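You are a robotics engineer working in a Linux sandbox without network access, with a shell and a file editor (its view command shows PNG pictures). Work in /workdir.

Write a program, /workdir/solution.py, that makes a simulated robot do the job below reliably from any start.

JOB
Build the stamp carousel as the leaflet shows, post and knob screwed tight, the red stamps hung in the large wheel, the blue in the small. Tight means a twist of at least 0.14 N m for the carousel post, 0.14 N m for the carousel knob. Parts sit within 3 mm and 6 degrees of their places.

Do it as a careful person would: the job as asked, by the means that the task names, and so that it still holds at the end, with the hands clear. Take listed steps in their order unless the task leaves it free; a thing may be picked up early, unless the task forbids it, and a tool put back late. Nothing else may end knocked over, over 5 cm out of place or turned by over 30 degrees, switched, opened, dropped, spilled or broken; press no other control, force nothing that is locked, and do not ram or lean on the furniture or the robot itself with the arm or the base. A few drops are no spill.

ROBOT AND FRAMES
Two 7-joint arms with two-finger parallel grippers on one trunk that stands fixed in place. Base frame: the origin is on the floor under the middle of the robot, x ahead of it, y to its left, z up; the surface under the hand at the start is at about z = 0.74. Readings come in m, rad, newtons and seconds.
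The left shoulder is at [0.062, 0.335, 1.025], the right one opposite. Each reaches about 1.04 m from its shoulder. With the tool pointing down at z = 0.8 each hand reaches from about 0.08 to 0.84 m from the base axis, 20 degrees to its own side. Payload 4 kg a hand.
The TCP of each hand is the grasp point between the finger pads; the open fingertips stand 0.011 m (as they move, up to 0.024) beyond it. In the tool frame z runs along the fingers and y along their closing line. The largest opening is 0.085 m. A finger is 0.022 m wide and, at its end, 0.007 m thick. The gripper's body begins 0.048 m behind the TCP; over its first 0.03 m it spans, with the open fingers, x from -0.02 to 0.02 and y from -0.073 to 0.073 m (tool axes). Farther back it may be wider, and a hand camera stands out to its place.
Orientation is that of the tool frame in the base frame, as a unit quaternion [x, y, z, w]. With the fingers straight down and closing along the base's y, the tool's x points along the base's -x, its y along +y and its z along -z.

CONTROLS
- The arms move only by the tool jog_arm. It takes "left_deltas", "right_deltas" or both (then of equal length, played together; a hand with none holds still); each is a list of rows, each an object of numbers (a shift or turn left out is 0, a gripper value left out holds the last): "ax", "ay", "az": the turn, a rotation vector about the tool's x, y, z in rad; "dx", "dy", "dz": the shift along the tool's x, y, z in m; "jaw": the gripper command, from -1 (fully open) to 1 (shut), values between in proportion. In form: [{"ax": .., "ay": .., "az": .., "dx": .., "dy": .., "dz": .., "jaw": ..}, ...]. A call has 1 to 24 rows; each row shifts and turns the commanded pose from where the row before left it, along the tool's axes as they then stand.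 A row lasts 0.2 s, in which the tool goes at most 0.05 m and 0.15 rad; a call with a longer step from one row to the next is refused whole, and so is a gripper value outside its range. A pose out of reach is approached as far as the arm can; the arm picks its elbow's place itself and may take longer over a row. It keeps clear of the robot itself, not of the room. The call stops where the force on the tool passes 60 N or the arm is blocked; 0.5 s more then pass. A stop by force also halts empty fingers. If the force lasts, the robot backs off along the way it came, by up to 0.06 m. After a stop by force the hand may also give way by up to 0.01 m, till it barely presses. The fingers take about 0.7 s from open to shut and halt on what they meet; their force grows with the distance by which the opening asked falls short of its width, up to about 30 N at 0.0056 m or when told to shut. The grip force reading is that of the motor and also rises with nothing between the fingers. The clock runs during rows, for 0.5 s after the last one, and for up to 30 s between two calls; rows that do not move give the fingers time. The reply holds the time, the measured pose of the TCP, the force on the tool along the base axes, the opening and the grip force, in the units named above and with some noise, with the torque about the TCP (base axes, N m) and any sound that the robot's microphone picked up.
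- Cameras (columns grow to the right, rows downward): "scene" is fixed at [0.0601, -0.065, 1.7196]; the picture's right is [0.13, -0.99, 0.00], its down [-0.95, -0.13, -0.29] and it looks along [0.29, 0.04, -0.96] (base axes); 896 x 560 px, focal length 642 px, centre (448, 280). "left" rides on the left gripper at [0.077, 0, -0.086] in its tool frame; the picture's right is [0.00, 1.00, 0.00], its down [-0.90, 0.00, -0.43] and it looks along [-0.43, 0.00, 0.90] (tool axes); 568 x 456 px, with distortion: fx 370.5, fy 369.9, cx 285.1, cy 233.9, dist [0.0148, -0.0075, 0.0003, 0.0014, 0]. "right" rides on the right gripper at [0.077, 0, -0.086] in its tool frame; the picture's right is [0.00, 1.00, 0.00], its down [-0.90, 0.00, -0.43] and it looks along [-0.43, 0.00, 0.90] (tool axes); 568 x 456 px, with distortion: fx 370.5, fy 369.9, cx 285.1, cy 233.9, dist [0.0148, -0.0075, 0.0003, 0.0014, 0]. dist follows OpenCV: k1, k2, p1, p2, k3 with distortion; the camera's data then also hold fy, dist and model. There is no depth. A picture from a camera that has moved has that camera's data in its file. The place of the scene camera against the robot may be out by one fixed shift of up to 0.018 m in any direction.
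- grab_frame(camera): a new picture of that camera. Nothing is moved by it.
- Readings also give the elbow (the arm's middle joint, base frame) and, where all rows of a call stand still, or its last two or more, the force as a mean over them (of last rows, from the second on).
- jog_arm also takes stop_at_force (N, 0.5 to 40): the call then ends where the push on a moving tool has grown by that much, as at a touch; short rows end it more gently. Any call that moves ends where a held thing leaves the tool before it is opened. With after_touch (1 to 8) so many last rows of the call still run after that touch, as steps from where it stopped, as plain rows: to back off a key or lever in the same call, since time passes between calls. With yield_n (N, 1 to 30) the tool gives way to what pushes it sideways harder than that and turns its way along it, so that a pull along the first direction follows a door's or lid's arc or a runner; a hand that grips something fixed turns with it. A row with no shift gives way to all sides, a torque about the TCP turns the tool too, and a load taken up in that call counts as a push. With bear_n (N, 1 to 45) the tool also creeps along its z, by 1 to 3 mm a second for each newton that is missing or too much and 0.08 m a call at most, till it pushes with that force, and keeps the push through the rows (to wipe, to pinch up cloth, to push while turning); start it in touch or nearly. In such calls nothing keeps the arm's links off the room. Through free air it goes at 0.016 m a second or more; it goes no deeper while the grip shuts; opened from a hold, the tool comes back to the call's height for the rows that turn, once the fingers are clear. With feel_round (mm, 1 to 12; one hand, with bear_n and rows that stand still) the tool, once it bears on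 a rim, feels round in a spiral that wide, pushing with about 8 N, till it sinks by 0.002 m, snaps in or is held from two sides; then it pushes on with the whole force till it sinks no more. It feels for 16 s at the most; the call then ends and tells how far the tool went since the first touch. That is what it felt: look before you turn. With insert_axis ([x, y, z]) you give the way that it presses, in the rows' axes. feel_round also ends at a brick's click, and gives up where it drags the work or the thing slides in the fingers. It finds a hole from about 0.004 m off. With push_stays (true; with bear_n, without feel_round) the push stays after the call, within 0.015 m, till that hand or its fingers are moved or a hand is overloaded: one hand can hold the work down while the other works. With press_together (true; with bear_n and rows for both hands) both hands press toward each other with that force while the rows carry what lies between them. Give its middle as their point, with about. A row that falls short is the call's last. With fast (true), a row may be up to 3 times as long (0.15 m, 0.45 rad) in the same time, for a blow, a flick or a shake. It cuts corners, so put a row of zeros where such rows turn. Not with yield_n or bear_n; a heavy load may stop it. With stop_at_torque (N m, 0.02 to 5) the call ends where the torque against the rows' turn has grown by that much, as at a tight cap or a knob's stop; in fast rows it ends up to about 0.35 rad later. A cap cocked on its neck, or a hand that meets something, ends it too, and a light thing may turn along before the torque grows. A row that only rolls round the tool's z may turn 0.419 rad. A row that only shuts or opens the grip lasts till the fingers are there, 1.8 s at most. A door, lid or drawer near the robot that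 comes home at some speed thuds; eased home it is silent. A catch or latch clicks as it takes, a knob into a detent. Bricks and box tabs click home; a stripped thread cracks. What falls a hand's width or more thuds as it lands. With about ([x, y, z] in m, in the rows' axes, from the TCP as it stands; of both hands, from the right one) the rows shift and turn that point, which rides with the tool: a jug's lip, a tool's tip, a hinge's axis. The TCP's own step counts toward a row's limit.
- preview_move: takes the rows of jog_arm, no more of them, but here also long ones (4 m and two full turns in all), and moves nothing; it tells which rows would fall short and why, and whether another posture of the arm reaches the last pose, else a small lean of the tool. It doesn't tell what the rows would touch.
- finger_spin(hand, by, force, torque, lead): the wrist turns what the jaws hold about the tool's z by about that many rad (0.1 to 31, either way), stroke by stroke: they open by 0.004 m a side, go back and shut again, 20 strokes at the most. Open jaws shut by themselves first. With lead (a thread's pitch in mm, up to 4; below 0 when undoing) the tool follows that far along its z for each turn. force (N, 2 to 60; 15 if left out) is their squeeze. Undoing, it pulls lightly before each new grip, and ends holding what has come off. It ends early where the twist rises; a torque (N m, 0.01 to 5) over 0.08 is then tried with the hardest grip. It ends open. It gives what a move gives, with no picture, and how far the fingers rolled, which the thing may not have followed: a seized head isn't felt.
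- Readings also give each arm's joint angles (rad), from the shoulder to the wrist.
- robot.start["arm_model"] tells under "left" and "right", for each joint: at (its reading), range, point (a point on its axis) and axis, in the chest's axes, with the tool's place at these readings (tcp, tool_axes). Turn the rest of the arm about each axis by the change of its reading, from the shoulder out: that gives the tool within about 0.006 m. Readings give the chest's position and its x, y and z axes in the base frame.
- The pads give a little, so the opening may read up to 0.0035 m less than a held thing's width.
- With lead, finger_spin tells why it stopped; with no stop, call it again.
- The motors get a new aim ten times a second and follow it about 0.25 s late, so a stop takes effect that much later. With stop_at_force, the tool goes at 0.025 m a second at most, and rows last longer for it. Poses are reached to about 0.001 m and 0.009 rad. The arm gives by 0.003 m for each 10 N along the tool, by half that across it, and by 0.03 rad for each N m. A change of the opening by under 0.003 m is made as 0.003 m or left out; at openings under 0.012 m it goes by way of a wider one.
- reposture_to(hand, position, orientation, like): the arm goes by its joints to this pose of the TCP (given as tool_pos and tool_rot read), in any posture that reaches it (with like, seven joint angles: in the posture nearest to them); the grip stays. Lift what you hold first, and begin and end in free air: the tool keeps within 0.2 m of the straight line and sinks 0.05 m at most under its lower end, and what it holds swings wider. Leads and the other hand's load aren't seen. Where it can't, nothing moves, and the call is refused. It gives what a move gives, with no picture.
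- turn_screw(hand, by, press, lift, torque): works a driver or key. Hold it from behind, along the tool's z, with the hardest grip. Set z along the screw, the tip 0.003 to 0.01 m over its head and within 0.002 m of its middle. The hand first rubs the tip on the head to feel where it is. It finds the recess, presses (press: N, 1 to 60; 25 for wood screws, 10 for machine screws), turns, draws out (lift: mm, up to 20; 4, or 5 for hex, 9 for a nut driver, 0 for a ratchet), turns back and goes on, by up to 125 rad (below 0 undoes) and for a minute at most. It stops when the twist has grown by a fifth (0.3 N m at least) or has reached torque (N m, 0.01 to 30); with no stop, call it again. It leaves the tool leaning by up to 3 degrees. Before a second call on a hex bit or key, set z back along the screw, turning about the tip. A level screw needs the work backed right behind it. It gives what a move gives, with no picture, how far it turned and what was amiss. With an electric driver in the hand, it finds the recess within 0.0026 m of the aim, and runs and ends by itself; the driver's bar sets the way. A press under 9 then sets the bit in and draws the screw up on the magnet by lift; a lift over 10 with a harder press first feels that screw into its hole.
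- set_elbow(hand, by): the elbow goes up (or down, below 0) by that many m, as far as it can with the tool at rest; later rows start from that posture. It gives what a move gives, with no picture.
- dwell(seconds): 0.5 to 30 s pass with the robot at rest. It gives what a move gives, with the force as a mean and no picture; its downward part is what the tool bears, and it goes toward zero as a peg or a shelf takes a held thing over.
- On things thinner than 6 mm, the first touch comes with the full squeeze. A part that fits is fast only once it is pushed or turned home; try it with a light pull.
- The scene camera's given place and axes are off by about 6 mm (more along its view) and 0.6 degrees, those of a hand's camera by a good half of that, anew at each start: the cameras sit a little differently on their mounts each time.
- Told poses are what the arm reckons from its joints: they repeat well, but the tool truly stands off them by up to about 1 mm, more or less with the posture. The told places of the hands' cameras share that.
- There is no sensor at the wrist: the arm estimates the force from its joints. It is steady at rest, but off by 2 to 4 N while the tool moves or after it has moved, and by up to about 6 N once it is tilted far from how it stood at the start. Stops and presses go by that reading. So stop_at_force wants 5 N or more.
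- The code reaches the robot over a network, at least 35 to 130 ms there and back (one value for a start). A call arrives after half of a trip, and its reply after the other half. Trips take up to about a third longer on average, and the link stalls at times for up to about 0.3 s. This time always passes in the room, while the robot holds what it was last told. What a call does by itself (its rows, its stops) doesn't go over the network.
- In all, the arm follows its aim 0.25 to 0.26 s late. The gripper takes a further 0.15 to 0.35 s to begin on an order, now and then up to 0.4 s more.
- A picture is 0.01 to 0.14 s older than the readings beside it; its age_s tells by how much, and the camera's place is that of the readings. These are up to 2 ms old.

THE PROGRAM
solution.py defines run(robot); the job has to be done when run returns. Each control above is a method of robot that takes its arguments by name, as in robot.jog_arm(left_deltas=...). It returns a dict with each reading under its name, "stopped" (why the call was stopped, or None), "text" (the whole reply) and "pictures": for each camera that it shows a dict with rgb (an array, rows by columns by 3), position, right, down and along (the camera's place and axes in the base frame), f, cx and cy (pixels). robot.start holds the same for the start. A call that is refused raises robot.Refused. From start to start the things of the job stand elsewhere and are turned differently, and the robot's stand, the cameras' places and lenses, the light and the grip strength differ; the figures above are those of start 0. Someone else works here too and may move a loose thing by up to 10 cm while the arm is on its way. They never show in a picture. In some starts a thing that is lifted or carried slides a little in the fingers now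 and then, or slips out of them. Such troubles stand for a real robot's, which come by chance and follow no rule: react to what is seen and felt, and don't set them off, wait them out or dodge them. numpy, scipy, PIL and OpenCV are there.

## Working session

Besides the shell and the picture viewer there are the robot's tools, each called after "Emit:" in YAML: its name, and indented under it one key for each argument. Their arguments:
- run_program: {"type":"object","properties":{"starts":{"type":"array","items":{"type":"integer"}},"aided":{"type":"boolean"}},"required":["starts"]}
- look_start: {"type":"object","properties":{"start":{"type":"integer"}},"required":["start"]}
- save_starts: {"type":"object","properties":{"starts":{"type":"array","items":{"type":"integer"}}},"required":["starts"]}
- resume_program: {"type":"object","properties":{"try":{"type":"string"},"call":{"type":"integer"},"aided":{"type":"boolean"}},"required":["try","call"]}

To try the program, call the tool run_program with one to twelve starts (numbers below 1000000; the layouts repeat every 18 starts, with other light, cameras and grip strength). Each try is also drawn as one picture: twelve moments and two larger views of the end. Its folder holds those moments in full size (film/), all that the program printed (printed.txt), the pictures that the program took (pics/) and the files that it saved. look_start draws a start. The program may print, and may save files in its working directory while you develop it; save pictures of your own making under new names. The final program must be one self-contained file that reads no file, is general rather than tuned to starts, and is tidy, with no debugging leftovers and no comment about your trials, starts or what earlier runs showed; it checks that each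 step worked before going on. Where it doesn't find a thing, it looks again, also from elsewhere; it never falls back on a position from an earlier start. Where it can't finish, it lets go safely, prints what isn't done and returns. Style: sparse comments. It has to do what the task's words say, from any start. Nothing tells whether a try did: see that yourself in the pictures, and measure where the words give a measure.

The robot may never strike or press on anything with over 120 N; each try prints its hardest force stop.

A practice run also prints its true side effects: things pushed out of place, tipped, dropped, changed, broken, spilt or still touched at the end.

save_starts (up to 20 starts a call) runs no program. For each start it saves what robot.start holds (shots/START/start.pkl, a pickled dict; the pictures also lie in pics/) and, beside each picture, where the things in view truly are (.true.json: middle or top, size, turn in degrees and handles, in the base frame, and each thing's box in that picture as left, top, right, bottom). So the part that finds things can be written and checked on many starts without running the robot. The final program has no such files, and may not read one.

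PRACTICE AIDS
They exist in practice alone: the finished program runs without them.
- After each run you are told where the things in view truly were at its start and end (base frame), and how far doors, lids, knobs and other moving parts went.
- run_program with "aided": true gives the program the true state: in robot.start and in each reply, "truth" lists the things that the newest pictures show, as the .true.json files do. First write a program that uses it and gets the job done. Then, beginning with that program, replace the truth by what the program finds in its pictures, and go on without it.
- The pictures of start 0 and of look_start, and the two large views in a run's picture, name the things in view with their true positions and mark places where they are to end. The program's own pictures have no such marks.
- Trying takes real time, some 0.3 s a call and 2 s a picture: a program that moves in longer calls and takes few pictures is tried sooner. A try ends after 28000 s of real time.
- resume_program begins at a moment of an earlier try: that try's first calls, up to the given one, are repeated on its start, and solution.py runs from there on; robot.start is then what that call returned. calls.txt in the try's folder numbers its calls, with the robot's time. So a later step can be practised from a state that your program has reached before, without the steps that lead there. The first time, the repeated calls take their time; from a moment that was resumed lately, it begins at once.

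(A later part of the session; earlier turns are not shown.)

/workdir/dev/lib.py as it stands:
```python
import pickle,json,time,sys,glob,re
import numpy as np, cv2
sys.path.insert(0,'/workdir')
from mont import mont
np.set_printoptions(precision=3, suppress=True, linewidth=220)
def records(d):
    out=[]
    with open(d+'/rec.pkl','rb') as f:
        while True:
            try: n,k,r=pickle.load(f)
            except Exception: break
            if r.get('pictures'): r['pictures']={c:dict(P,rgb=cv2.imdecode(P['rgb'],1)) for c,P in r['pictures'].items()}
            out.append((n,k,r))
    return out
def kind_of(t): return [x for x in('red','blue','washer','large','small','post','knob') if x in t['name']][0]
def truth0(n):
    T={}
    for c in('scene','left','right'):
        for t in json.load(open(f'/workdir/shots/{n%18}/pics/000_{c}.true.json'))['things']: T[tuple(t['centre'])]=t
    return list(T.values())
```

Emit:
run_program:
  starts: [300,301,302,303,304,305,306,307,308,309,310,311]
  aided: false

```text
start 300: the program ran to its end; ended at 1032 s after 499 calls; force stops 0; side effects: none; picture: runs/030_start300/film.png
truly, at the start (base frame, m): brass washer middle [0.488, -0.185, 0.759], turned -90.0 degrees; large wheel middle [0.494, 0.154, 0.76], turned 170.0 degrees; red knob stamp middle [0.331, 0.307, 0.752], turned 176.0 degrees; red knob stamp middle [0.328, 0.179, 0.78], turned -6.0 degrees; red knob stamp middle [0.308, -0.034, 0.78], turned 106.0 degrees; red knob stamp middle [0.421, 0.295, 0.771], turned -30.0 degrees; red knob stamp middle [0.311, 0.085, 0.78], turned 63.0 degrees; red knob stamp middle [0.572, -0.024, 0.78], turned -127.0 degrees; brass washer middle [0.428, -0.185, 0.759], turned -90.0 degrees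; small wheel middle [0.533, -0.275, 0.76], turned -90.0 degrees; blue knob stamp middle [0.58, -0.088, 0.78], turned 171.0 degrees; blue knob stamp middle [0.289, -0.253, 0.771], turned -129.0 degrees; blue knob stamp middle [0.317, 0.019, 0.78], turned 165.0 degrees; blue knob stamp middle [0.363, -0.204, 0.78], turned -54.0 degrees; carousel post middle [0.563, -0.18, 0.806], turned 90.0 degrees; carousel knob middle [0.311, -0.129, 0.765], turned 123.0 degrees
truly, at the end (base frame, m): large wheel middle [0.473, -0.04, 0.845], turned 150.0 degrees; red knob stamp middle [0.421, -0.011, 0.826], turned -66.0 degrees; red knob stamp middle [0.422, -0.07, 0.826], turned 53.0 degrees; red knob stamp middle [0.473, -0.101, 0.826], turned 123.0 degrees; red knob stamp middle [0.473, 0.019, 0.826], turned -29.0 degrees; red knob stamp middle [0.525, -0.01, 0.826], turned 49.0 degrees; red knob stamp middle [0.526, -0.069, 0.826], turned 23.0 degrees; small wheel middle [0.473, -0.04, 0.948], turned -89.0 degrees; blue knob stamp middle [0.436, -0.041, 0.929], turned 170.0 degrees; blue knob stamp middle [0.473, -0.078, 0.929], turned -126.0 degrees; blue knob stamp middle [0.473, -0.003, 0.929], turned 149.0 degrees; blue knob stamp middle [0.51, -0.041, 0.929], turned -18.0 degrees; carousel post middle [0.473, -0.04, 0.914], turned 82.0 degrees; carousel knob middle [0.473, -0.04, 0.977], turned 126.0 degrees; folded yellow t-shirt middle [0.463, -0.485, 0.771], turned -89.0 degrees; folded yellow t-shirt middle [0.473, -0.481, 0.75], turned -91.0 degrees
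Trouble: the small wheel slipped out of the fingers.
The carousel is built.

start 301: the program ran to its end; ended at 980 s after 467 calls; force stops 0; side effects: none; picture: runs/030_start301/film.png
truly, at the start (base frame, m): brass washer middle [0.538, -0.085, 0.759], turned -90.0 degrees; large wheel middle [0.571, 0.27, 0.76], turned -90.0 degrees; red knob stamp middle [0.463, 0.475, 0.771], turned 74.0 degrees; red knob stamp middle [0.375, 0.142, 0.78], turned -20.0 degrees; red knob stamp middle [0.404, 0.264, 0.78], turned -49.0 degrees; red knob stamp middle [0.415, 0.375, 0.771], turned -26.0 degrees; red knob stamp middle [0.41, -0.061, 0.78], turned 70.0 degrees; red knob stamp middle [0.423, -0.108, 0.78], turned 166.0 degrees; brass washer middle [0.478, -0.085, 0.759], turned -90.0 degrees; small wheel middle [0.583, -0.175, 0.76], turned -90.0 degrees; blue knob stamp middle [0.371, -0.224, 0.78], turned -27.0 degrees; blue knob stamp middle [0.362, -0.069, 0.78], turned 67.0 degrees; blue knob stamp middle [0.629, -0.024, 0.78], turned 99.0 degrees; blue knob stamp middle [0.501, -0.232, 0.78], turned -99.0 degrees; carousel post middle [0.613, -0.08, 0.806], turned 90.0 degrees; carousel knob middle [0.723, 0.022, 0.758], turned 84.0 degrees
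truly, at the end (base frame, m): large wheel middle [0.522, 0.06, 0.845], turned -89.0 degrees; red knob stamp middle [0.521, 0.119, 0.826], turned 76.0 degrees; red knob stamp middle [0.573, 0.09, 0.826], turned -62.0 degrees; red knob stamp middle [0.472, 0.029, 0.826], turned 11.0 degrees; red knob stamp middle [0.471, 0.089, 0.826], turned -24.0 degrees; red knob stamp middle [0.575, 0.031, 0.826], turned 86.0 degrees; red knob stamp middle [0.524, 0.001, 0.826], turned -177.0 degrees; small wheel middle [0.523, 0.06, 0.948], turned -89.0 degrees; blue knob stamp middle [0.523, 0.023, 0.929], turned -29.0 degrees; blue knob stamp middle [0.561, 0.062, 0.929], turned -23.0 degrees; blue knob stamp middle [0.523, 0.098, 0.929], turned 83.0 degrees; blue knob stamp middle [0.486, 0.06, 0.929], turned -114.0 degrees; carousel post middle [0.523, 0.06, 0.914], turned 87.0 degrees; carousel knob middle [0.523, 0.06, 0.977], turned 124.0 degrees; folded yellow t-shirt middle [0.513, -0.384, 0.771], turned -89.0 degrees; folded yellow t-shirt middle [0.523, -0.38, 0.75], turned -91.0 degrees
The carousel is built.

start 302: the program ran to its end; ended at 969 s after 451 calls; force stops 0; side effects: none; picture: runs/030_start302/film.png
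truly, at the start (base frame, m): brass washer middle [0.538, -0.085, 0.759], turned -90.0 degrees; large wheel middle [0.571, 0.27, 0.76], turned -90.0 degrees; red knob stamp middle [0.367, 0.324, 0.78], turned 147.0 degrees; red knob stamp middle [0.45, 0.264, 0.78], turned 78.0 degrees; red knob stamp middle [0.356, 0.034, 0.78], turned 35.0 degrees; red knob stamp middle [0.454, 0.359, 0.78], turned -62.0 degrees; red knob stamp middle [0.386, 0.15, 0.78], turned -162.0 degrees; red knob stamp middle [0.623, 0.114, 0.78], turned -71.0 degrees; brass washer middle [0.478, -0.085, 0.759], turned -90.0 degrees; small wheel middle [0.583, -0.175, 0.76], turned -90.0 degrees; blue knob stamp middle [0.368, -0.121, 0.78], turned -104.0 degrees; blue knob stamp middle [0.41, 0.056, 0.78], turned -174.0 degrees; blue knob stamp middle [0.438, -0.057, 0.78], turned 86.0 degrees; blue knob stamp middle [0.392, -0.015, 0.78], turned -104.0 degrees; carousel post middle [0.613, -0.08, 0.806], turned 90.0 degrees; carousel knob middle [0.461, -0.221, 0.765], turned -89.0 degrees
truly, at the end (base frame, m): large wheel middle [0.522, 0.06, 0.845], turned -92.0 degrees; red knob stamp middle [0.524, 0.12, 0.826], turned 175.0 degrees; red knob stamp middle [0.47, 0.033, 0.826], turned 135.0 degrees; red knob stamp middle [0.573, 0.029, 0.826], turned -76.0 degrees; red knob stamp middle [0.471, 0.092, 0.826], turned -49.0 degrees; red knob stamp middle [0.52, 0.0, 0.826], turned -70.0 degrees; red knob stamp middle [0.574, 0.088, 0.826], turned -138.0 degrees; small wheel middle [0.522, 0.06, 0.948], turned -89.0 degrees; blue knob stamp middle [0.523, 0.022, 0.929], turned -88.0 degrees; blue knob stamp middle [0.523, 0.097, 0.929], turned 171.0 degrees; blue knob stamp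 middle [0.56, 0.061, 0.929], turned -10.0 degrees; blue knob stamp middle [0.485, 0.06, 0.929], turned -44.0 degrees; carousel post middle [0.523, 0.06, 0.914], turned -156.0 degrees; carousel knob middle [0.523, 0.06, 0.977], turned -91.0 degrees; folded yellow t-shirt middle [0.513, -0.385, 0.771], turned -89.0 degrees; folded yellow t-shirt middle [0.523, -0.381, 0.75], turned -91.0 degrees
The carousel is built.

start 303: the program ran to its end; ended at 964 s after 428 calls; force stops 0; side effects: none; picture: runs/030_start303/film.png
truly, at the start (base frame, m): brass washer middle [0.438, -0.185, 0.759], turned -90.0 degrees; large wheel middle [0.471, 0.17, 0.76], turned -90.0 degrees; red knob stamp middle [0.324, 0.208, 0.78], turned 141.0 degrees; red knob stamp middle [0.297, -0.077, 0.78], turned 140.0 degrees; red knob stamp middle [0.351, 0.153, 0.78], turned 157.0 degrees; red knob stamp middle [0.547, 0.285, 0.771], turned 132.0 degrees; red knob stamp middle [0.294, 0.15, 0.78], turned -13.0 degrees; red knob stamp middle [0.295, -0.005, 0.78], turned 42.0 degrees; brass washer middle [0.378, -0.185, 0.759], turned -90.0 degrees; small wheel middle [0.524, -0.289, 0.76], turned 89.0 degrees; blue knob stamp middle [0.453, -0.143, 0.78], turned 162.0 degrees; blue knob stamp middle [0.404, -0.234, 0.78], turned -116.0 degrees; blue knob stamp middle [0.311, -0.155, 0.78], turned -105.0 degrees; blue knob stamp middle [0.35, -0.33, 0.78], turned -134.0 degrees; carousel post middle [0.513, -0.18, 0.806], turned 90.0 degrees; carousel knob middle [0.426, -0.325, 0.765], turned 78.0 degrees
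truly, at the end (base frame, m): large wheel middle [0.423, -0.04, 0.845], turned -91.0 degrees; red knob stamp middle [0.372, -0.009, 0.826], turned -160.0 degrees; red knob stamp middle [0.42, -0.099, 0.826], turned 168.0 degrees; red knob stamp middle [0.37, -0.069, 0.826], turned -145.0 degrees; red knob stamp middle [0.424, 0.019, 0.826], turned 130.0 degrees; red knob stamp middle [0.475, -0.012, 0.826], turned -28.0 degrees; red knob stamp middle [0.472, -0.072, 0.826], turned 70.0 degrees; small wheel middle [0.423, -0.04, 0.948], turned 91.0 degrees; blue knob stamp middle [0.422, -0.003, 0.929], turned -150.0 degrees; blue knob stamp middle [0.385, -0.042, 0.929], turned -130.0 degrees; blue knob stamp middle [0.46, -0.04, 0.929], turned 33.0 degrees; blue knob stamp middle [0.423, -0.078, 0.929], turned -148.0 degrees; carousel post middle [0.423, -0.04, 0.914], turned 86.0 degrees; carousel knob middle [0.423, -0.04, 0.977], turned 75.0 degrees; folded yellow t-shirt middle [0.413, -0.485, 0.771], turned -89.0 degrees; folded yellow t-shirt middle [0.423, -0.48, 0.75], turned -91.0 degrees
The carousel is built.

start 304: the program ran to its end; ended at 960 s after 430 calls; force stops 0; side effects: none; picture: runs/030_start304/film.png
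truly, at the start (base frame, m): brass washer middle [0.538, -0.085, 0.759], turned -90.0 degrees; large wheel middle [0.571, 0.27, 0.76], turned -90.0 degrees; red knob stamp middle [0.352, 0.398, 0.771], turned -109.0 degrees; red knob stamp middle [0.421, 0.0, 0.78], turned -63.0 degrees; red knob stamp middle [0.371, -0.006, 0.78], turned -162.0 degrees; red knob stamp middle [0.449, 0.395, 0.771], turned -164.0 degrees; red knob stamp middle [0.397, 0.198, 0.78], turned -91.0 degrees; red knob stamp middle [0.637, 0.067, 0.78], turned 104.0 degrees; brass washer middle [0.478, -0.085, 0.759], turned -90.0 degrees; small wheel middle [0.583, -0.175, 0.76], turned -90.0 degrees; blue knob stamp middle [0.34, -0.151, 0.771], turned -66.0 degrees; blue knob stamp middle [0.387, -0.074, 0.78], turned 66.0 degrees; blue knob stamp middle [0.36, -0.216, 0.78], turned 150.0 degrees; blue knob stamp middle [0.468, -0.197, 0.78], turned 64.0 degrees; carousel post middle [0.613, -0.08, 0.806], turned 90.0 degrees; carousel knob middle [0.355, 0.06, 0.765], turned 87.0 degrees
truly, at the end (base frame, m): large wheel middle [0.523, 0.06, 0.845], turned -92.0 degrees; red knob stamp middle [0.525, 0.119, 0.826], turned -96.0 degrees; red knob stamp middle [0.573, 0.028, 0.826], turned -89.0 degrees; red knob stamp middle [0.473, 0.091, 0.826], turned -154.0 degrees; red knob stamp middle [0.575, 0.087, 0.826], turned -137.0 degrees; red knob stamp middle [0.521, -0.001, 0.826], turned 151.0 degrees; small wheel middle [0.523, 0.06, 0.948], turned -92.0 degrees; blue knob stamp middle [0.56, 0.059, 0.929], turned -127.0 degrees; blue knob stamp middle [0.524, 0.097, 0.929], turned 64.0 degrees; blue knob stamp middle [0.521, 0.022, 0.929], turned 145.0 degrees; blue knob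 stamp middle [0.485, 0.061, 0.929], turned 60.0 degrees; carousel post middle [0.523, 0.06, 0.914], turned 85.0 degrees; carousel knob middle [0.523, 0.06, 0.977], turned 113.0 degrees; folded yellow t-shirt middle [0.513, -0.384, 0.771], turned -89.0 degrees; folded yellow t-shirt middle [0.523, -0.38, 0.75], turned -91.0 degrees
The carousel is built.

start 305: the program ran to its end; ended at 1012 s after 446 calls; force stops 0; side effects: none; picture: runs/030_start305/film.png
truly, at the start (base frame, m): brass washer middle [0.588, -0.135, 0.759], turned -90.0 degrees; large wheel middle [0.621, 0.22, 0.76], turned -90.0 degrees; red knob stamp middle [0.582, 0.351, 0.771], turned 72.0 degrees; red knob stamp middle [0.667, 0.1, 0.78], turned -72.0 degrees; red knob stamp middle [0.426, 0.177, 0.78], turned 139.0 degrees; red knob stamp middle [0.469, 0.345, 0.771], turned -112.0 degrees; red knob stamp middle [0.676, 0.027, 0.78], turned 52.0 degrees; red knob stamp middle [0.427, -0.034, 0.78], turned 36.0 degrees; brass washer middle [0.528, -0.135, 0.759], turned -90.0 degrees; small wheel middle [0.633, -0.225, 0.76], turned -90.0 degrees; blue knob stamp middle [0.524, -0.267, 0.78], turned -33.0 degrees; blue knob stamp middle [0.451, -0.141, 0.78], turned -28.0 degrees; blue knob stamp middle [0.428, -0.094, 0.78], turned 126.0 degrees; blue knob stamp middle [0.482, -0.046, 0.78], turned 176.0 degrees; carousel post middle [0.663, -0.13, 0.806], turned 90.0 degrees; carousel knob middle [0.389, 0.085, 0.756], turned -160.0 degrees
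truly, at the end (base frame, m): large wheel middle [0.573, 0.01, 0.845], turned -91.0 degrees; red knob stamp middle [0.574, 0.069, 0.826], turned 12.0 degrees; red knob stamp middle [0.521, 0.041, 0.826], turned -98.0 degrees; red knob stamp middle [0.624, 0.039, 0.826], turned -8.0 degrees; small wheel middle [0.573, 0.01, 0.948], turned -90.0 degrees; blue knob stamp middle [0.536, 0.011, 0.929], turned -49.0 degrees; blue knob stamp middle [0.573, -0.027, 0.929], turned 47.0 degrees; blue knob stamp middle [0.61, 0.01, 0.929], turned 79.0 degrees; blue knob stamp middle [0.573, 0.047, 0.929], turned 71.0 degrees; carousel knob middle [0.573, 0.01, 0.977], turned -132.0 degrees; folded yellow t-shirt middle [0.563, -0.434, 0.771], turned -89.0 degrees; folded yellow t-shirt middle [0.573, -0.43, 0.75], turned -91.0 degrees
The carousel is built.

start 306: the program ran to its end; ended at 1093 s after 515 calls; force stops 0; side effects: none; picture: runs/030_start306/film.png
truly, at the start (base frame, m): brass washer middle [0.438, -0.185, 0.759], turned -90.0 degrees; large wheel middle [0.471, 0.17, 0.76], turned -90.0 degrees; red knob stamp middle [0.322, 0.313, 0.752], turned 22.0 degrees; red knob stamp middle [0.314, 0.008, 0.78], turned -167.0 degrees; red knob stamp middle [0.261, 0.113, 0.78], turned 114.0 degrees; red knob stamp middle [0.394, 0.294, 0.771], turned -115.0 degrees; red knob stamp middle [0.264, 0.197, 0.78], turned -103.0 degrees; red knob stamp middle [0.276, -0.061, 0.78], turned -23.0 degrees; brass washer middle [0.378, -0.185, 0.759], turned -90.0 degrees; small wheel middle [0.453, -0.285, 0.76], turned 1.0 degrees; blue knob stamp middle [0.602, -0.143, 0.751], turned 88.0 degrees; blue knob stamp middle [0.309,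 -0.218, 0.78], turned 13.0 degrees; blue knob stamp middle [0.287, -0.15, 0.78], turned -147.0 degrees; blue knob stamp middle [0.535, -0.056, 0.78], turned -12.0 degrees; carousel post middle [0.513, -0.18, 0.806], turned 90.0 degrees; carousel knob middle [0.521, 0.06, 0.765], turned 170.0 degrees
truly, at the end (base frame, m): large wheel middle [0.423, -0.04, 0.845], turned -90.0 degrees; red knob stamp middle [0.371, -0.071, 0.826], turned 86.0 degrees; red knob stamp middle [0.371, -0.011, 0.826], turned -167.0 degrees; red knob stamp middle [0.474, -0.069, 0.826], turned 175.0 degrees; red knob stamp middle [0.423, 0.019, 0.826], turned -100.0 degrees; red knob stamp middle [0.474, -0.011, 0.826], turned -117.0 degrees; red knob stamp middle [0.424, -0.1, 0.826], turned -10.0 degrees; small wheel middle [0.423, -0.04, 0.948], turned 2.0 degrees; blue knob stamp middle [0.422, -0.003, 0.929], turned 120.0 degrees; blue knob stamp middle [0.425, -0.077, 0.929], turned -1.0 degrees; blue knob stamp middle [0.386, -0.042, 0.929], turned -175.0 degrees; blue knob stamp middle [0.46, -0.038, 0.929], turned -117.0 degrees; carousel knob middle [0.423, -0.04, 0.977], turned 94.0 degrees; folded yellow t-shirt middle [0.413, -0.485, 0.771], turned -89.0 degrees; folded yellow t-shirt middle [0.423, -0.48, 0.75], turned -91.0 degrees
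The carousel is built.

start 307: the program ran to its end; ended at 971 s after 455 calls; force stops 0; side effects: none; picture: runs/030_start307/film.png
truly, at the start (base frame, m): brass washer middle [0.538, -0.185, 0.759], turned -90.0 degrees; large wheel middle [0.563, 0.197, 0.76], turned -2.0 degrees; red knob stamp middle [0.384, 0.289, 0.771], turned -95.0 degrees; red knob stamp middle [0.357, 0.024, 0.78], turned -162.0 degrees; red knob stamp middle [0.65, 0.04, 0.78], turned -166.0 degrees; red knob stamp middle [0.383, 0.213, 0.78], turned 80.0 degrees; red knob stamp middle [0.448, 0.165, 0.78], turned -90.0 degrees; red knob stamp middle [0.432, 0.082, 0.78], turned 120.0 degrees; brass washer middle [0.478, -0.185, 0.759], turned -90.0 degrees; small wheel middle [0.583, -0.275, 0.76], turned -90.0 degrees; blue knob stamp middle [0.62, -0.112, 0.78], turned -125.0 degrees; blue knob stamp middle [0.39, -0.104, 0.78], turned 63.0 degrees; blue knob stamp middle [0.503, -0.253, 0.78], turned -3.0 degrees; blue knob stamp middle [0.317, -0.175, 0.751], turned 91.0 degrees; carousel post middle [0.613, -0.18, 0.806], turned 90.0 degrees; carousel knob middle [0.458, -0.274, 0.765], turned 20.0 degrees
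truly, at the end (base frame, m): large wheel middle [0.523, -0.04, 0.845], turned -32.0 degrees; red knob stamp middle [0.525, 0.019, 0.826], turned -68.0 degrees; red knob stamp middle [0.573, -0.072, 0.826], turned -154.0 degrees; red knob stamp middle [0.473, -0.008, 0.826], turned 137.0 degrees; red knob stamp middle [0.576, -0.012, 0.826], turned 48.0 degrees; blue knob stamp middle [0.561, -0.039, 0.929], turned 56.0 degrees; carousel post middle [0.523, -0.04, 0.914], turned 78.0 degrees; folded yellow t-shirt middle [0.513, -0.485, 0.771], turned -89.0 degrees; folded yellow t-shirt middle [0.523, -0.481, 0.75], turned -91.0 degrees
The carousel is built.

start 308: the program ran to its end; ended at 951 s after 443 calls; force stops 0; side effects: none; picture: runs/030_start308/film.png
truly, at the start (base frame, m): brass washer middle [0.538, -0.235, 0.759], turned -90.0 degrees; large wheel middle [0.571, 0.12, 0.76], turned -90.0 degrees; red knob stamp middle [0.365, 0.195, 0.78], turned 85.0 degrees; red knob stamp middle [0.539, -0.19, 0.78], turned -158.0 degrees; red knob stamp middle [0.61, -0.045, 0.78], turned 104.0 degrees; red knob stamp middle [0.366, 0.246, 0.771], turned -30.0 degrees; red knob stamp middle [0.394, 0.098, 0.78], turned -22.0 degrees; red knob stamp middle [0.388, -0.015, 0.78], turned -167.0 degrees; brass washer middle [0.478, -0.235, 0.759], turned -90.0 degrees; small wheel middle [0.582, -0.341, 0.76], turned -177.0 degrees; blue knob stamp middle [0.394, -0.25, 0.78], turned -60.0 degrees; blue knob stamp middle [0.44, -0.367, 0.78], turned -145.0 degrees; blue knob stamp middle [0.667, -0.173, 0.771], turned 80.0 degrees; blue knob stamp middle [0.492, -0.338, 0.78], turned 74.0 degrees; carousel post middle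 [0.613, -0.23, 0.806], turned 90.0 degrees; carousel knob middle [0.456, 0.048, 0.765], turned -153.0 degrees
truly, at the end (base frame, m): large wheel middle [0.523, -0.09, 0.845], turned -94.0 degrees; red knob stamp middle [0.527, -0.031, 0.826], turned 82.0 degrees; red knob stamp middle [0.518, -0.149, 0.826], turned -116.0 degrees; red knob stamp middle [0.474, -0.057, 0.826], turned 57.0 degrees; red knob stamp middle [0.577, -0.063, 0.826], turned -86.0 degrees; red knob stamp middle [0.572, -0.123, 0.826], turned -67.0 degrees; blue knob stamp middle [0.56, -0.089, 0.929], turned -49.0 degrees; carousel post middle [0.523, -0.09, 0.914], turned 89.0 degrees; carousel knob middle [0.523, -0.09, 0.977], turned -154.0 degrees; folded yellow t-shirt middle [0.513, -0.534, 0.771], turned -89.0 degrees; folded yellow t-shirt middle [0.523, -0.53, 0.75], turned -91.0 degrees
The carousel is built.

start 309: the program ran to its end; ended at 996 s after 448 calls; force stops 0; side effects: none; picture: runs/030_start309/film.png
truly, at the start (base frame, m): brass washer middle [0.538, -0.085, 0.759], turned -90.0 degrees; large wheel middle [0.571, 0.27, 0.76], turned -90.0 degrees; red knob stamp middle [0.468, 0.299, 0.78], turned 97.0 degrees; red knob stamp middle [0.379, 0.229, 0.78], turned 145.0 degrees; red knob stamp middle [0.428, -0.013, 0.78], turned -155.0 degrees; red knob stamp middle [0.475, 0.393, 0.771], turned -170.0 degrees; red knob stamp middle [0.532, -0.031, 0.78], turned -127.0 degrees; red knob stamp middle [0.63, -0.013, 0.78], turned -158.0 degrees; brass washer middle [0.478, -0.085, 0.759], turned -90.0 degrees; small wheel middle [0.501, -0.195, 0.76], turned 4.0 degrees; blue knob stamp middle [0.395, 0.112, 0.78],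 turned -171.0 degrees; blue knob stamp middle [0.394, -0.077, 0.78], turned -46.0 degrees; blue knob stamp middle [0.358, -0.009, 0.78], turned 177.0 degrees; blue knob stamp middle [0.338, -0.23, 0.771], turned 39.0 degrees; carousel post middle [0.613, -0.08, 0.806], turned 90.0 degrees; carousel knob middle [0.636, 0.055, 0.765], turned -36.0 degrees
truly, at the end (base frame, m): large wheel middle [0.523, 0.06, 0.845], turned -97.0 degrees; red knob stamp middle [0.476, 0.096, 0.826], turned 105.0 degrees; red knob stamp middle [0.577, 0.083, 0.826], turned 109.0 degrees; red knob stamp middle [0.468, 0.037, 0.826], turned -148.0 degrees; red knob stamp middle [0.53, 0.119, 0.826], turned -176.0 degrees; small wheel middle [0.524, 0.06, 0.948], turned 1.0 degrees; blue knob stamp middle [0.524, 0.097, 0.929], turned 162.0 degrees; blue knob stamp middle [0.562, 0.06, 0.929], turned -136.0 degrees; blue knob stamp middle [0.487, 0.059, 0.929], turned -124.0 degrees; blue knob stamp middle [0.524, 0.023, 0.929], turned 25.0 degrees; carousel knob middle [0.523, 0.06, 0.977], turned 39.0 degrees; folded yellow t-shirt middle [0.513, -0.384, 0.771], turned -89.0 degrees; folded yellow t-shirt middle [0.523, -0.38, 0.75], turned -91.0 degrees
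The carousel is built.

start 310: the program ran to its end; ended at 1006 s after 448 calls; force stops 0; side effects: none; picture: runs/030_start310/film.png
truly, at the start (base frame, m): brass washer middle [0.438, -0.085, 0.759], turned -90.0 degrees; large wheel middle [0.471, 0.27, 0.76], turned -90.0 degrees; red knob stamp middle [0.339, 0.4, 0.771], turned 138.0 degrees; red knob stamp middle [0.54, 0.077, 0.78], turned 55.0 degrees; red knob stamp middle [0.286, 0.046, 0.78], turned 48.0 degrees; red knob stamp middle [0.284, 0.4, 0.771], turned -12.0 degrees; red knob stamp middle [0.514, 0.154, 0.78], turned -160.0 degrees; red knob stamp middle [0.287, 0.149, 0.78], turned -47.0 degrees; brass washer middle [0.378, -0.085, 0.759], turned -90.0 degrees; small wheel middle [0.442, -0.191, 0.76], turned 5.0 degrees; blue knob stamp middle [0.239, -0.135, 0.771], turned -88.0 degrees; blue knob stamp middle [0.312, -0.09, 0.78], turned 101.0 degrees; blue knob stamp middle [0.32, -0.028, 0.78], turned -91.0 degrees; carousel post middle [0.513, -0.08, 0.806], turned 90.0 degrees; carousel knob middle [0.428, -0.038, 0.765], turned -117.0 degrees; folded yellow t-shirt middle [0.413, -0.385, 0.771], turned -89.0 degrees
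truly, at the end (base frame, m): large wheel middle [0.423, 0.06, 0.845], turned -90.0 degrees; red knob stamp middle [0.422, 0.12, 0.826], turned 168.0 degrees; red knob stamp middle [0.423, 0.001, 0.826], turned 62.0 degrees; red knob stamp middle [0.372, 0.03, 0.826], turned -131.0 degrees; red knob stamp middle [0.371, 0.089, 0.826], turned -1.0 degrees; small wheel middle [0.423, 0.06, 0.948], turned -2.0 degrees; blue knob stamp middle [0.422, 0.022, 0.929], turned -149.0 degrees; blue knob stamp middle [0.386, 0.06, 0.929], turned -88.0 degrees; blue knob stamp middle [0.46, 0.058, 0.929], turned 35.0 degrees; blue knob stamp middle [0.425, 0.097, 0.929], turned -105.0 degrees; carousel post middle [0.423, 0.06, 0.914], turned 93.0 degrees; carousel knob middle [0.423, 0.06, 0.977], turned -98.0 degrees; folded yellow t-shirt middle [0.413, -0.385, 0.771], turned -89.0 degrees
The carousel is built.

start 311: the program ran to its end; ended at 1209 s after 589 calls; force stops 0; side effects: none; picture: runs/030_start311/film.png
truly, at the start (base frame, m): brass washer middle [0.488, -0.035, 0.759], turned -90.0 degrees; large wheel middle [0.513, 0.276, 0.76], turned -174.0 degrees; red knob stamp middle [0.41, 0.446, 0.771], turned 23.0 degrees; red knob stamp middle [0.338, 0.315, 0.78], turned -90.0 degrees; red knob stamp middle [0.393, 0.279, 0.78], turned 44.0 degrees; red knob stamp middle [0.346, 0.407, 0.78], turned -153.0 degrees; red knob stamp middle [0.32, 0.082, 0.78], turned 94.0 degrees; red knob stamp middle [0.638, 0.128, 0.752], turned -86.0 degrees; brass washer middle [0.428, -0.035, 0.759], turned -90.0 degrees; small wheel middle [0.533, -0.125, 0.76], turned -90.0 degrees; blue knob stamp middle [0.3, -0.203, 0.771],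 turned -4.0 degrees; blue knob stamp middle [0.313, -0.035, 0.78], turned -76.0 degrees; blue knob stamp middle [0.386, 0.048, 0.78], turned -21.0 degrees; blue knob stamp middle [0.307, -0.139, 0.78], turned -11.0 degrees; carousel post middle [0.563, -0.03, 0.806], turned 90.0 degrees; carousel knob middle [0.381, -0.03, 0.765], turned 98.0 degrees
truly, at the end (base frame, m): large wheel middle [0.473, 0.111, 0.845], turned 147.0 degrees; red knob stamp middle [0.424, 0.143, 0.826], turned 51.0 degrees; red knob stamp middle [0.527, 0.139, 0.826], turned -108.0 degrees; red knob stamp middle [0.477, 0.17, 0.826], turned -141.0 degrees; red knob stamp middle [0.524, 0.078, 0.826], turned 91.0 degrees; red knob stamp middle [0.421, 0.084, 0.826], turned -81.0 degrees; small wheel middle [0.473, 0.11, 0.948], turned -175.0 degrees; blue knob stamp middle [0.477, 0.072, 0.929], turned -12.0 degrees; blue knob stamp middle [0.47, 0.148, 0.929], turned -85.0 degrees; blue knob stamp middle [0.51, 0.114, 0.929], turned -50.0 degrees; blue knob stamp middle [0.437, 0.106, 0.929], turned -35.0 degrees; carousel post middle [0.473, 0.11, 0.914], turned 76.0 degrees; carousel knob middle [0.473, 0.11, 0.977], turned 101.0 degrees; folded yellow t-shirt middle [0.463, -0.335, 0.771], turned -89.0 degrees; folded yellow t-shirt middle [0.473, -0.33, 0.75], turned -91.0 degrees
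Trouble: the red stamp slipped out of the fingers.
Trouble: the red stamp slipped out of the fingers.
Trouble: the small wheel does not go down the spindle.
The carousel is built.
```

```bash
cd /workdir && ls runs/030_start307 runs/030_start307/film && ls runs/030_start307/pics | tail -8 && grep -n finger_spin runs/030_start307/calls.txt | tail -4 | cut -c1-400; tail -12 runs/030_start307/calls.txt | cut -c1-200; cat dev/pic.py
```

```text
runs/030_start307:
calls.txt
film
film.png
pics
printed.txt
solution.py

runs/030_start307/film:
00_0s.png
01_43s.png
02_72s.png
03_110s.png
04_160s.png
05_228s.png
06_288s.png
07_405s.png
08_590s.png
09_775s.png
10_864s.png
11_971s.png
497_right.json
497_right.png
500_right.json
500_right.png
503_right.json
503_right.png
506_right.json
506_right.png
436:436 893.6 s finger_spin
438:438 908.4 s finger_spin
440:440 930.8 s finger_spin
442:442 947.8 s finger_spin
444 950.3 s jog_arm
445 950.4 s grab_frame
446 950.5 s preview_move
447 953.6 s jog_arm
448 953.7 s grab_frame
449 953.8 s preview_move
450 957.6 s jog_arm
451 957.6 s grab_frame
452 957.7 s preview_move
453 961.5 s jog_arm
454 961.6 s grab_frame
455 970.6 s jog_arm
# usage: pic.py out scale dir:call[:x0,y0,x1,y1] ...
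exec(open('dev/lib.py').read())
out,scale=sys.argv[1],float(sys.argv[2]); ims=[]; cache={}
for a in sys.argv[3:]:
    p=a.split(':'); d='runs/'+p[0]
    if d not in cache: cache[d]=records(d)
    n,k,r=cache[d][int(p[1])]
    im=list(r['pictures'].values())[0]['rgb']
    if len(p)>2:
        x0,y0,x1,y1=map(int,p[2].split(',')); im=im[y0:y1,x0:x1]
    im=cv2.resize(im,None,fx=scale,fy=scale,interpolation=cv2.INTER_CUBIC)[...,::-1].copy()
    cv2.putText(im,p[0][-8:]+':'+p[1],(4,14),0,0.45,(0,255,255),1); ims.append(im)
H=max(i.shape[0] for i in ims); W=max(i.shape[1] for i in ims); c=max(1,min(len(ims),1750//W))
M=np.zeros((H*-(-len(ims)//c),W*c,3),np.uint8)
for j,i in enumerate(ims): M[j//c*H:j//c*H+i.shape[0],j%c*W:j%c*W+i.shape[1]]=i
cv2.imwrite('view/'+out+'.png',M)
```

View /workdir/runs/030_start307/film.png

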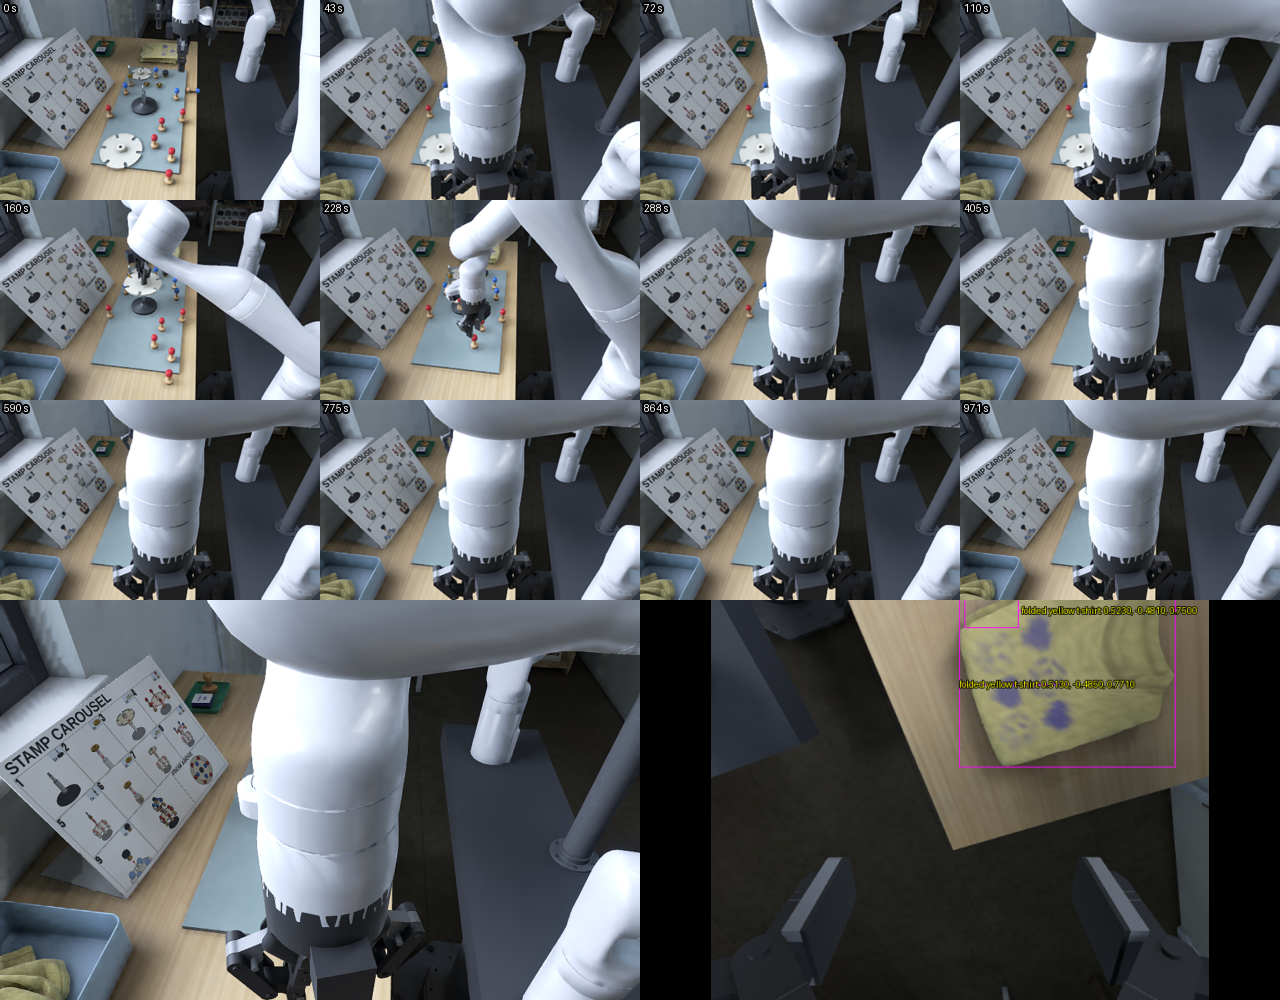

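```bash
cd /workdir && cat > dev/ends.py <<'E'
import sys,glob,cv2,numpy as np
ds=sorted(glob.glob('runs/%s_*'%sys.argv[1])); k=int(sys.argv[2]) if len(sys.argv)>2 else 1
ims=[]
for d in ds:
    ps=sorted(glob.glob(d+'/pics/*.png'),key=lambda p:int(p.split('/')[-1].split('_')[0]))
    im=cv2.imread(ps[-k]); im=cv2.resize(im,None,fx=.8,fy=.8,interpolation=cv2.INTER_AREA)
    cv2.putText(im,d[-8:],(4,16),0,0.55,(0,255,255),2); ims.append(im)
while len(ims)%4: ims.append(0*ims[0])
cv2.imwrite('view/ends%d.png'%k,np.vstack([np.hstack(ims[i:i+4]) for i in range(0,len(ims),4)]))
E
python dev/ends.py 030 1; python dev/ends.py 030 2; ls runs/030_start307/pics; cat runs/030_start307/printed.txt
```

```text
000_left.json
000_left.png
000_right.json
000_right.png
000_scene.json
000_scene.png
004_left.json
004_left.png
007_left.json
007_left.png
011_left.json
011_left.png
014_left.json
014_left.png
017_left.json
017_left.png
021_left.json
021_left.png
024_left.json
024_left.png
029_right.json
029_right.png
032_right.json
032_right.png
036_right.json
036_right.png
039_right.json
039_right.png
043_right.json
043_right.png
046_right.json
046_right.png
052_right.json
052_right.png
055_right.json
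055_right.png
059_right.json
059_right.png
065_left.json
065_left.png
067_left.json
067_left.png
070_left.json
070_left.png
072_left.json
072_left.png
076_left.json
076_left.png
082_left.json
082_left.png
087_right.json
087_right.png
090_right.json
090_right.png
092_right.json
092_right.png
094_right.json
094_right.png
099_right.json
099_right.png
107_right.json
107_right.png
112_left.json
112_left.png
116_left.json
116_left.png
118_left.json
118_left.png
120_left.json
120_left.png
123_left.json
123_left.png
126_left.json
126_left.png
136_left.json
136_left.png
140_left.json
140_left.png
142_left.json
142_left.png
144_left.json
144_left.png
146_left.json
146_left.png
151_left.json
151_left.png
156_left.json
156_left.png
160_left.json
160_left.png
162_left.json
162_left.png
164_left.json
164_left.png
166_left.json
166_left.png
171_left.json
171_left.png
176_left.json
176_left.png
180_left.json
180_left.png
182_left.json
182_left.png
184_left.json
184_left.png
186_left.json
186_left.png
191_left.json
191_left.png
196_left.json
196_left.png
200_left.json
200_left.png
202_left.json
202_left.png
204_left.json
204_left.png
206_left.json
206_left.png
211_left.json
211_left.png
216_left.json
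216_left.png
221_right.json
221_right.png
223_right.json
223_right.png
225_right.json
225_right.png
227_right.json
227_right.png
231_right.json
231_right.png
237_right.json
237_right.png
240_right.json
240_right.png
242_right.json
242_right.png
244_right.json
244_right.png
246_right.json
246_right.png
251_right.json
251_right.png
256_right.json
256_right.png
259_right.json
259_right.png
262_right.json
262_right.png
264_right.json
264_right.png
266_right.json
266_right.png
269_right.json
269_right.png
274_right.json
274_right.png
278_right.json
278_right.png
280_right.json
280_right.png
282_right.json
282_right.png
284_right.json
284_right.png
287_right.json
287_right.png
320_right.json
320_right.png
323_right.json
323_right.png
325_right.json
325_right.png
327_right.json
327_right.png
329_right.json
329_right.png
333_right.json
333_right.png
342_right.json
342_right.png
345_right.json
345_right.png
348_right.json
348_right.png
350_right.json
350_right.png
352_right.json
352_right.png
354_right.json
354_right.png
358_right.json
358_right.png
371_right.json
371_right.png
374_right.json
374_right.png
376_right.json
376_right.png
378_right.json
378_right.png
380_right.json
380_right.png
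383_right.json
383_right.png
389_right.json
389_right.png
392_right.json
392_right.png
394_right.json
394_right.png
396_right.json
396_right.png
398_right.json
398_right.png
402_right.json
402_right.png
407_right.json
407_right.png
411_right.json
411_right.png
413_right.json
413_right.png
415_right.json
415_right.png
417_right.json
417_right.png
421_right.json
421_right.png
426_right.json
426_right.png
429_right.json
429_right.png
431_right.json
431_right.png
433_right.json
433_right.png
436_right.json
436_right.png
440_right.json
440_right.png
445_right.json
445_right.png
448_right.json
448_right.png
450_right.json
450_right.png
452_right.json
452_right.png
454_right.json
454_right.png
459_right.json
459_right.png
497_right.json
497_right.png
500_right.json
500_right.png
503_right.json
503_right.png
506_right.json
506_right.png
The carousel is built.
```

View /workdir/view/ends1.png

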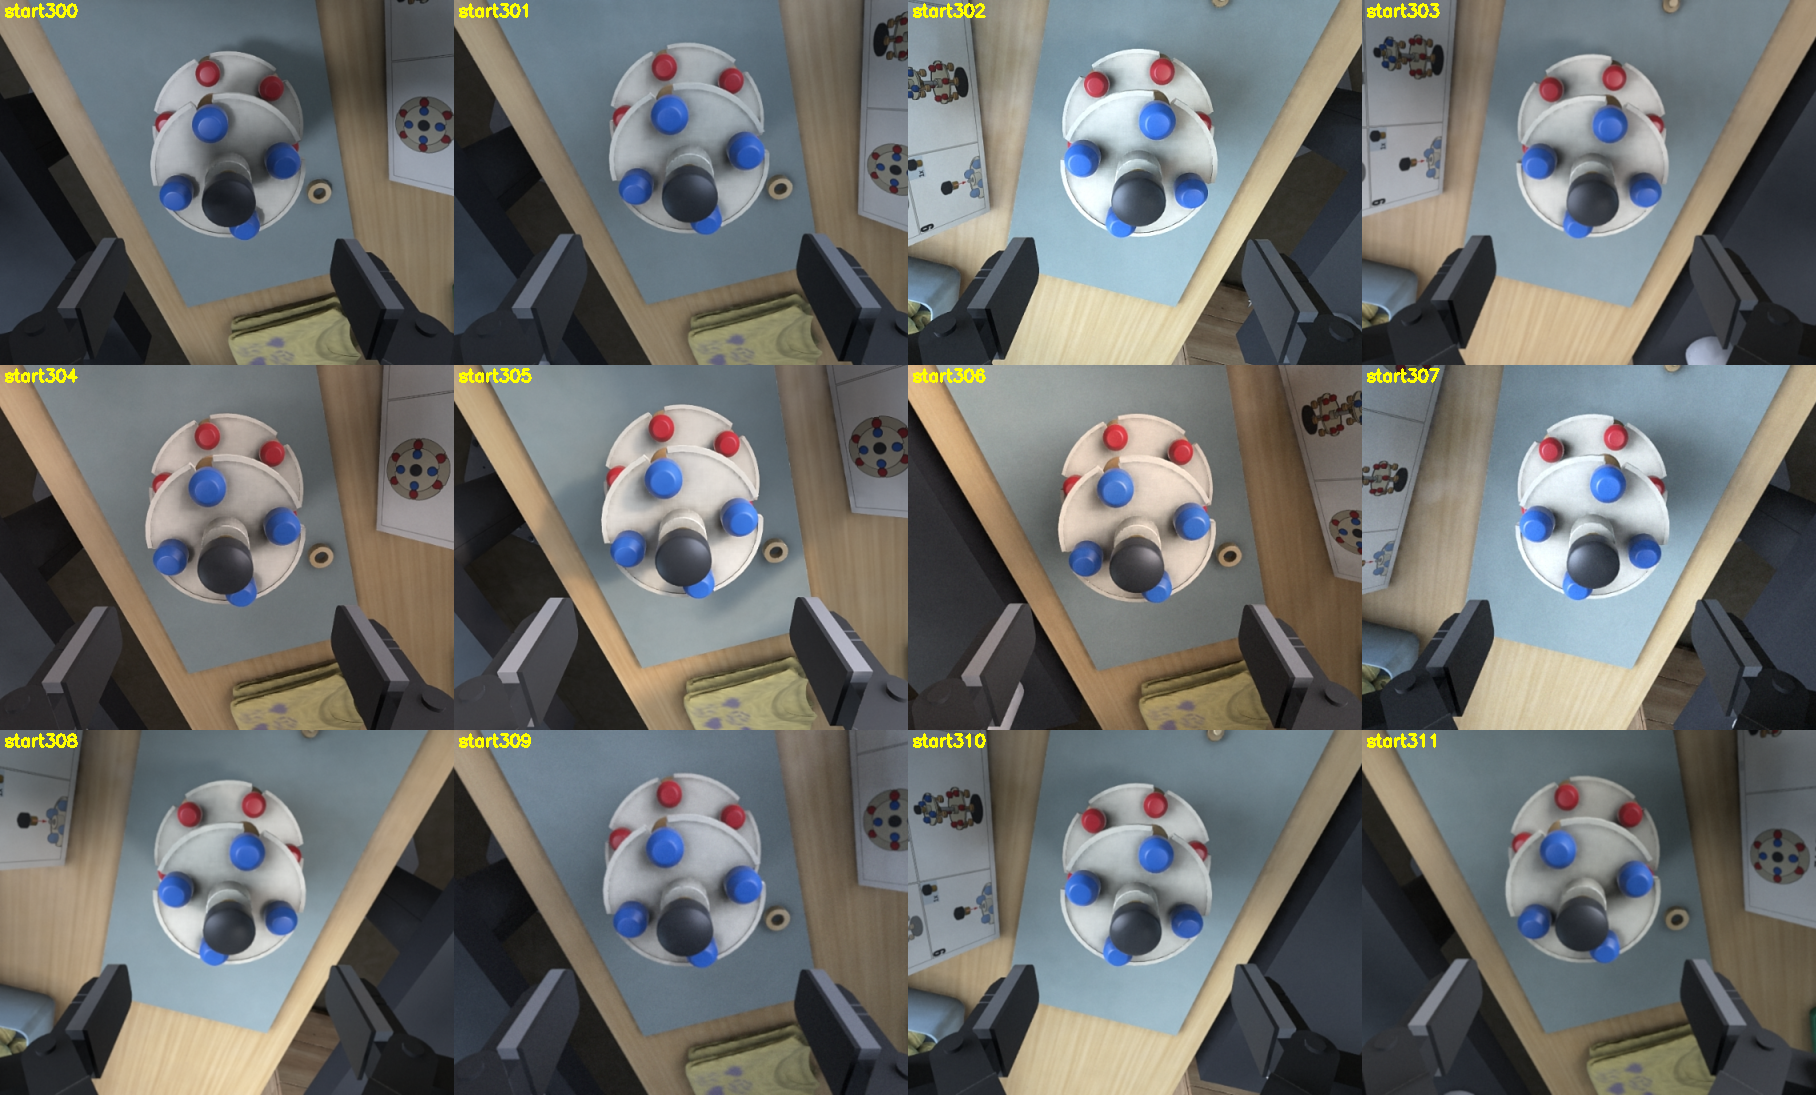

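```bash
cd /workdir && python dev/ends.py 030 3
```

```text
(no output)
```

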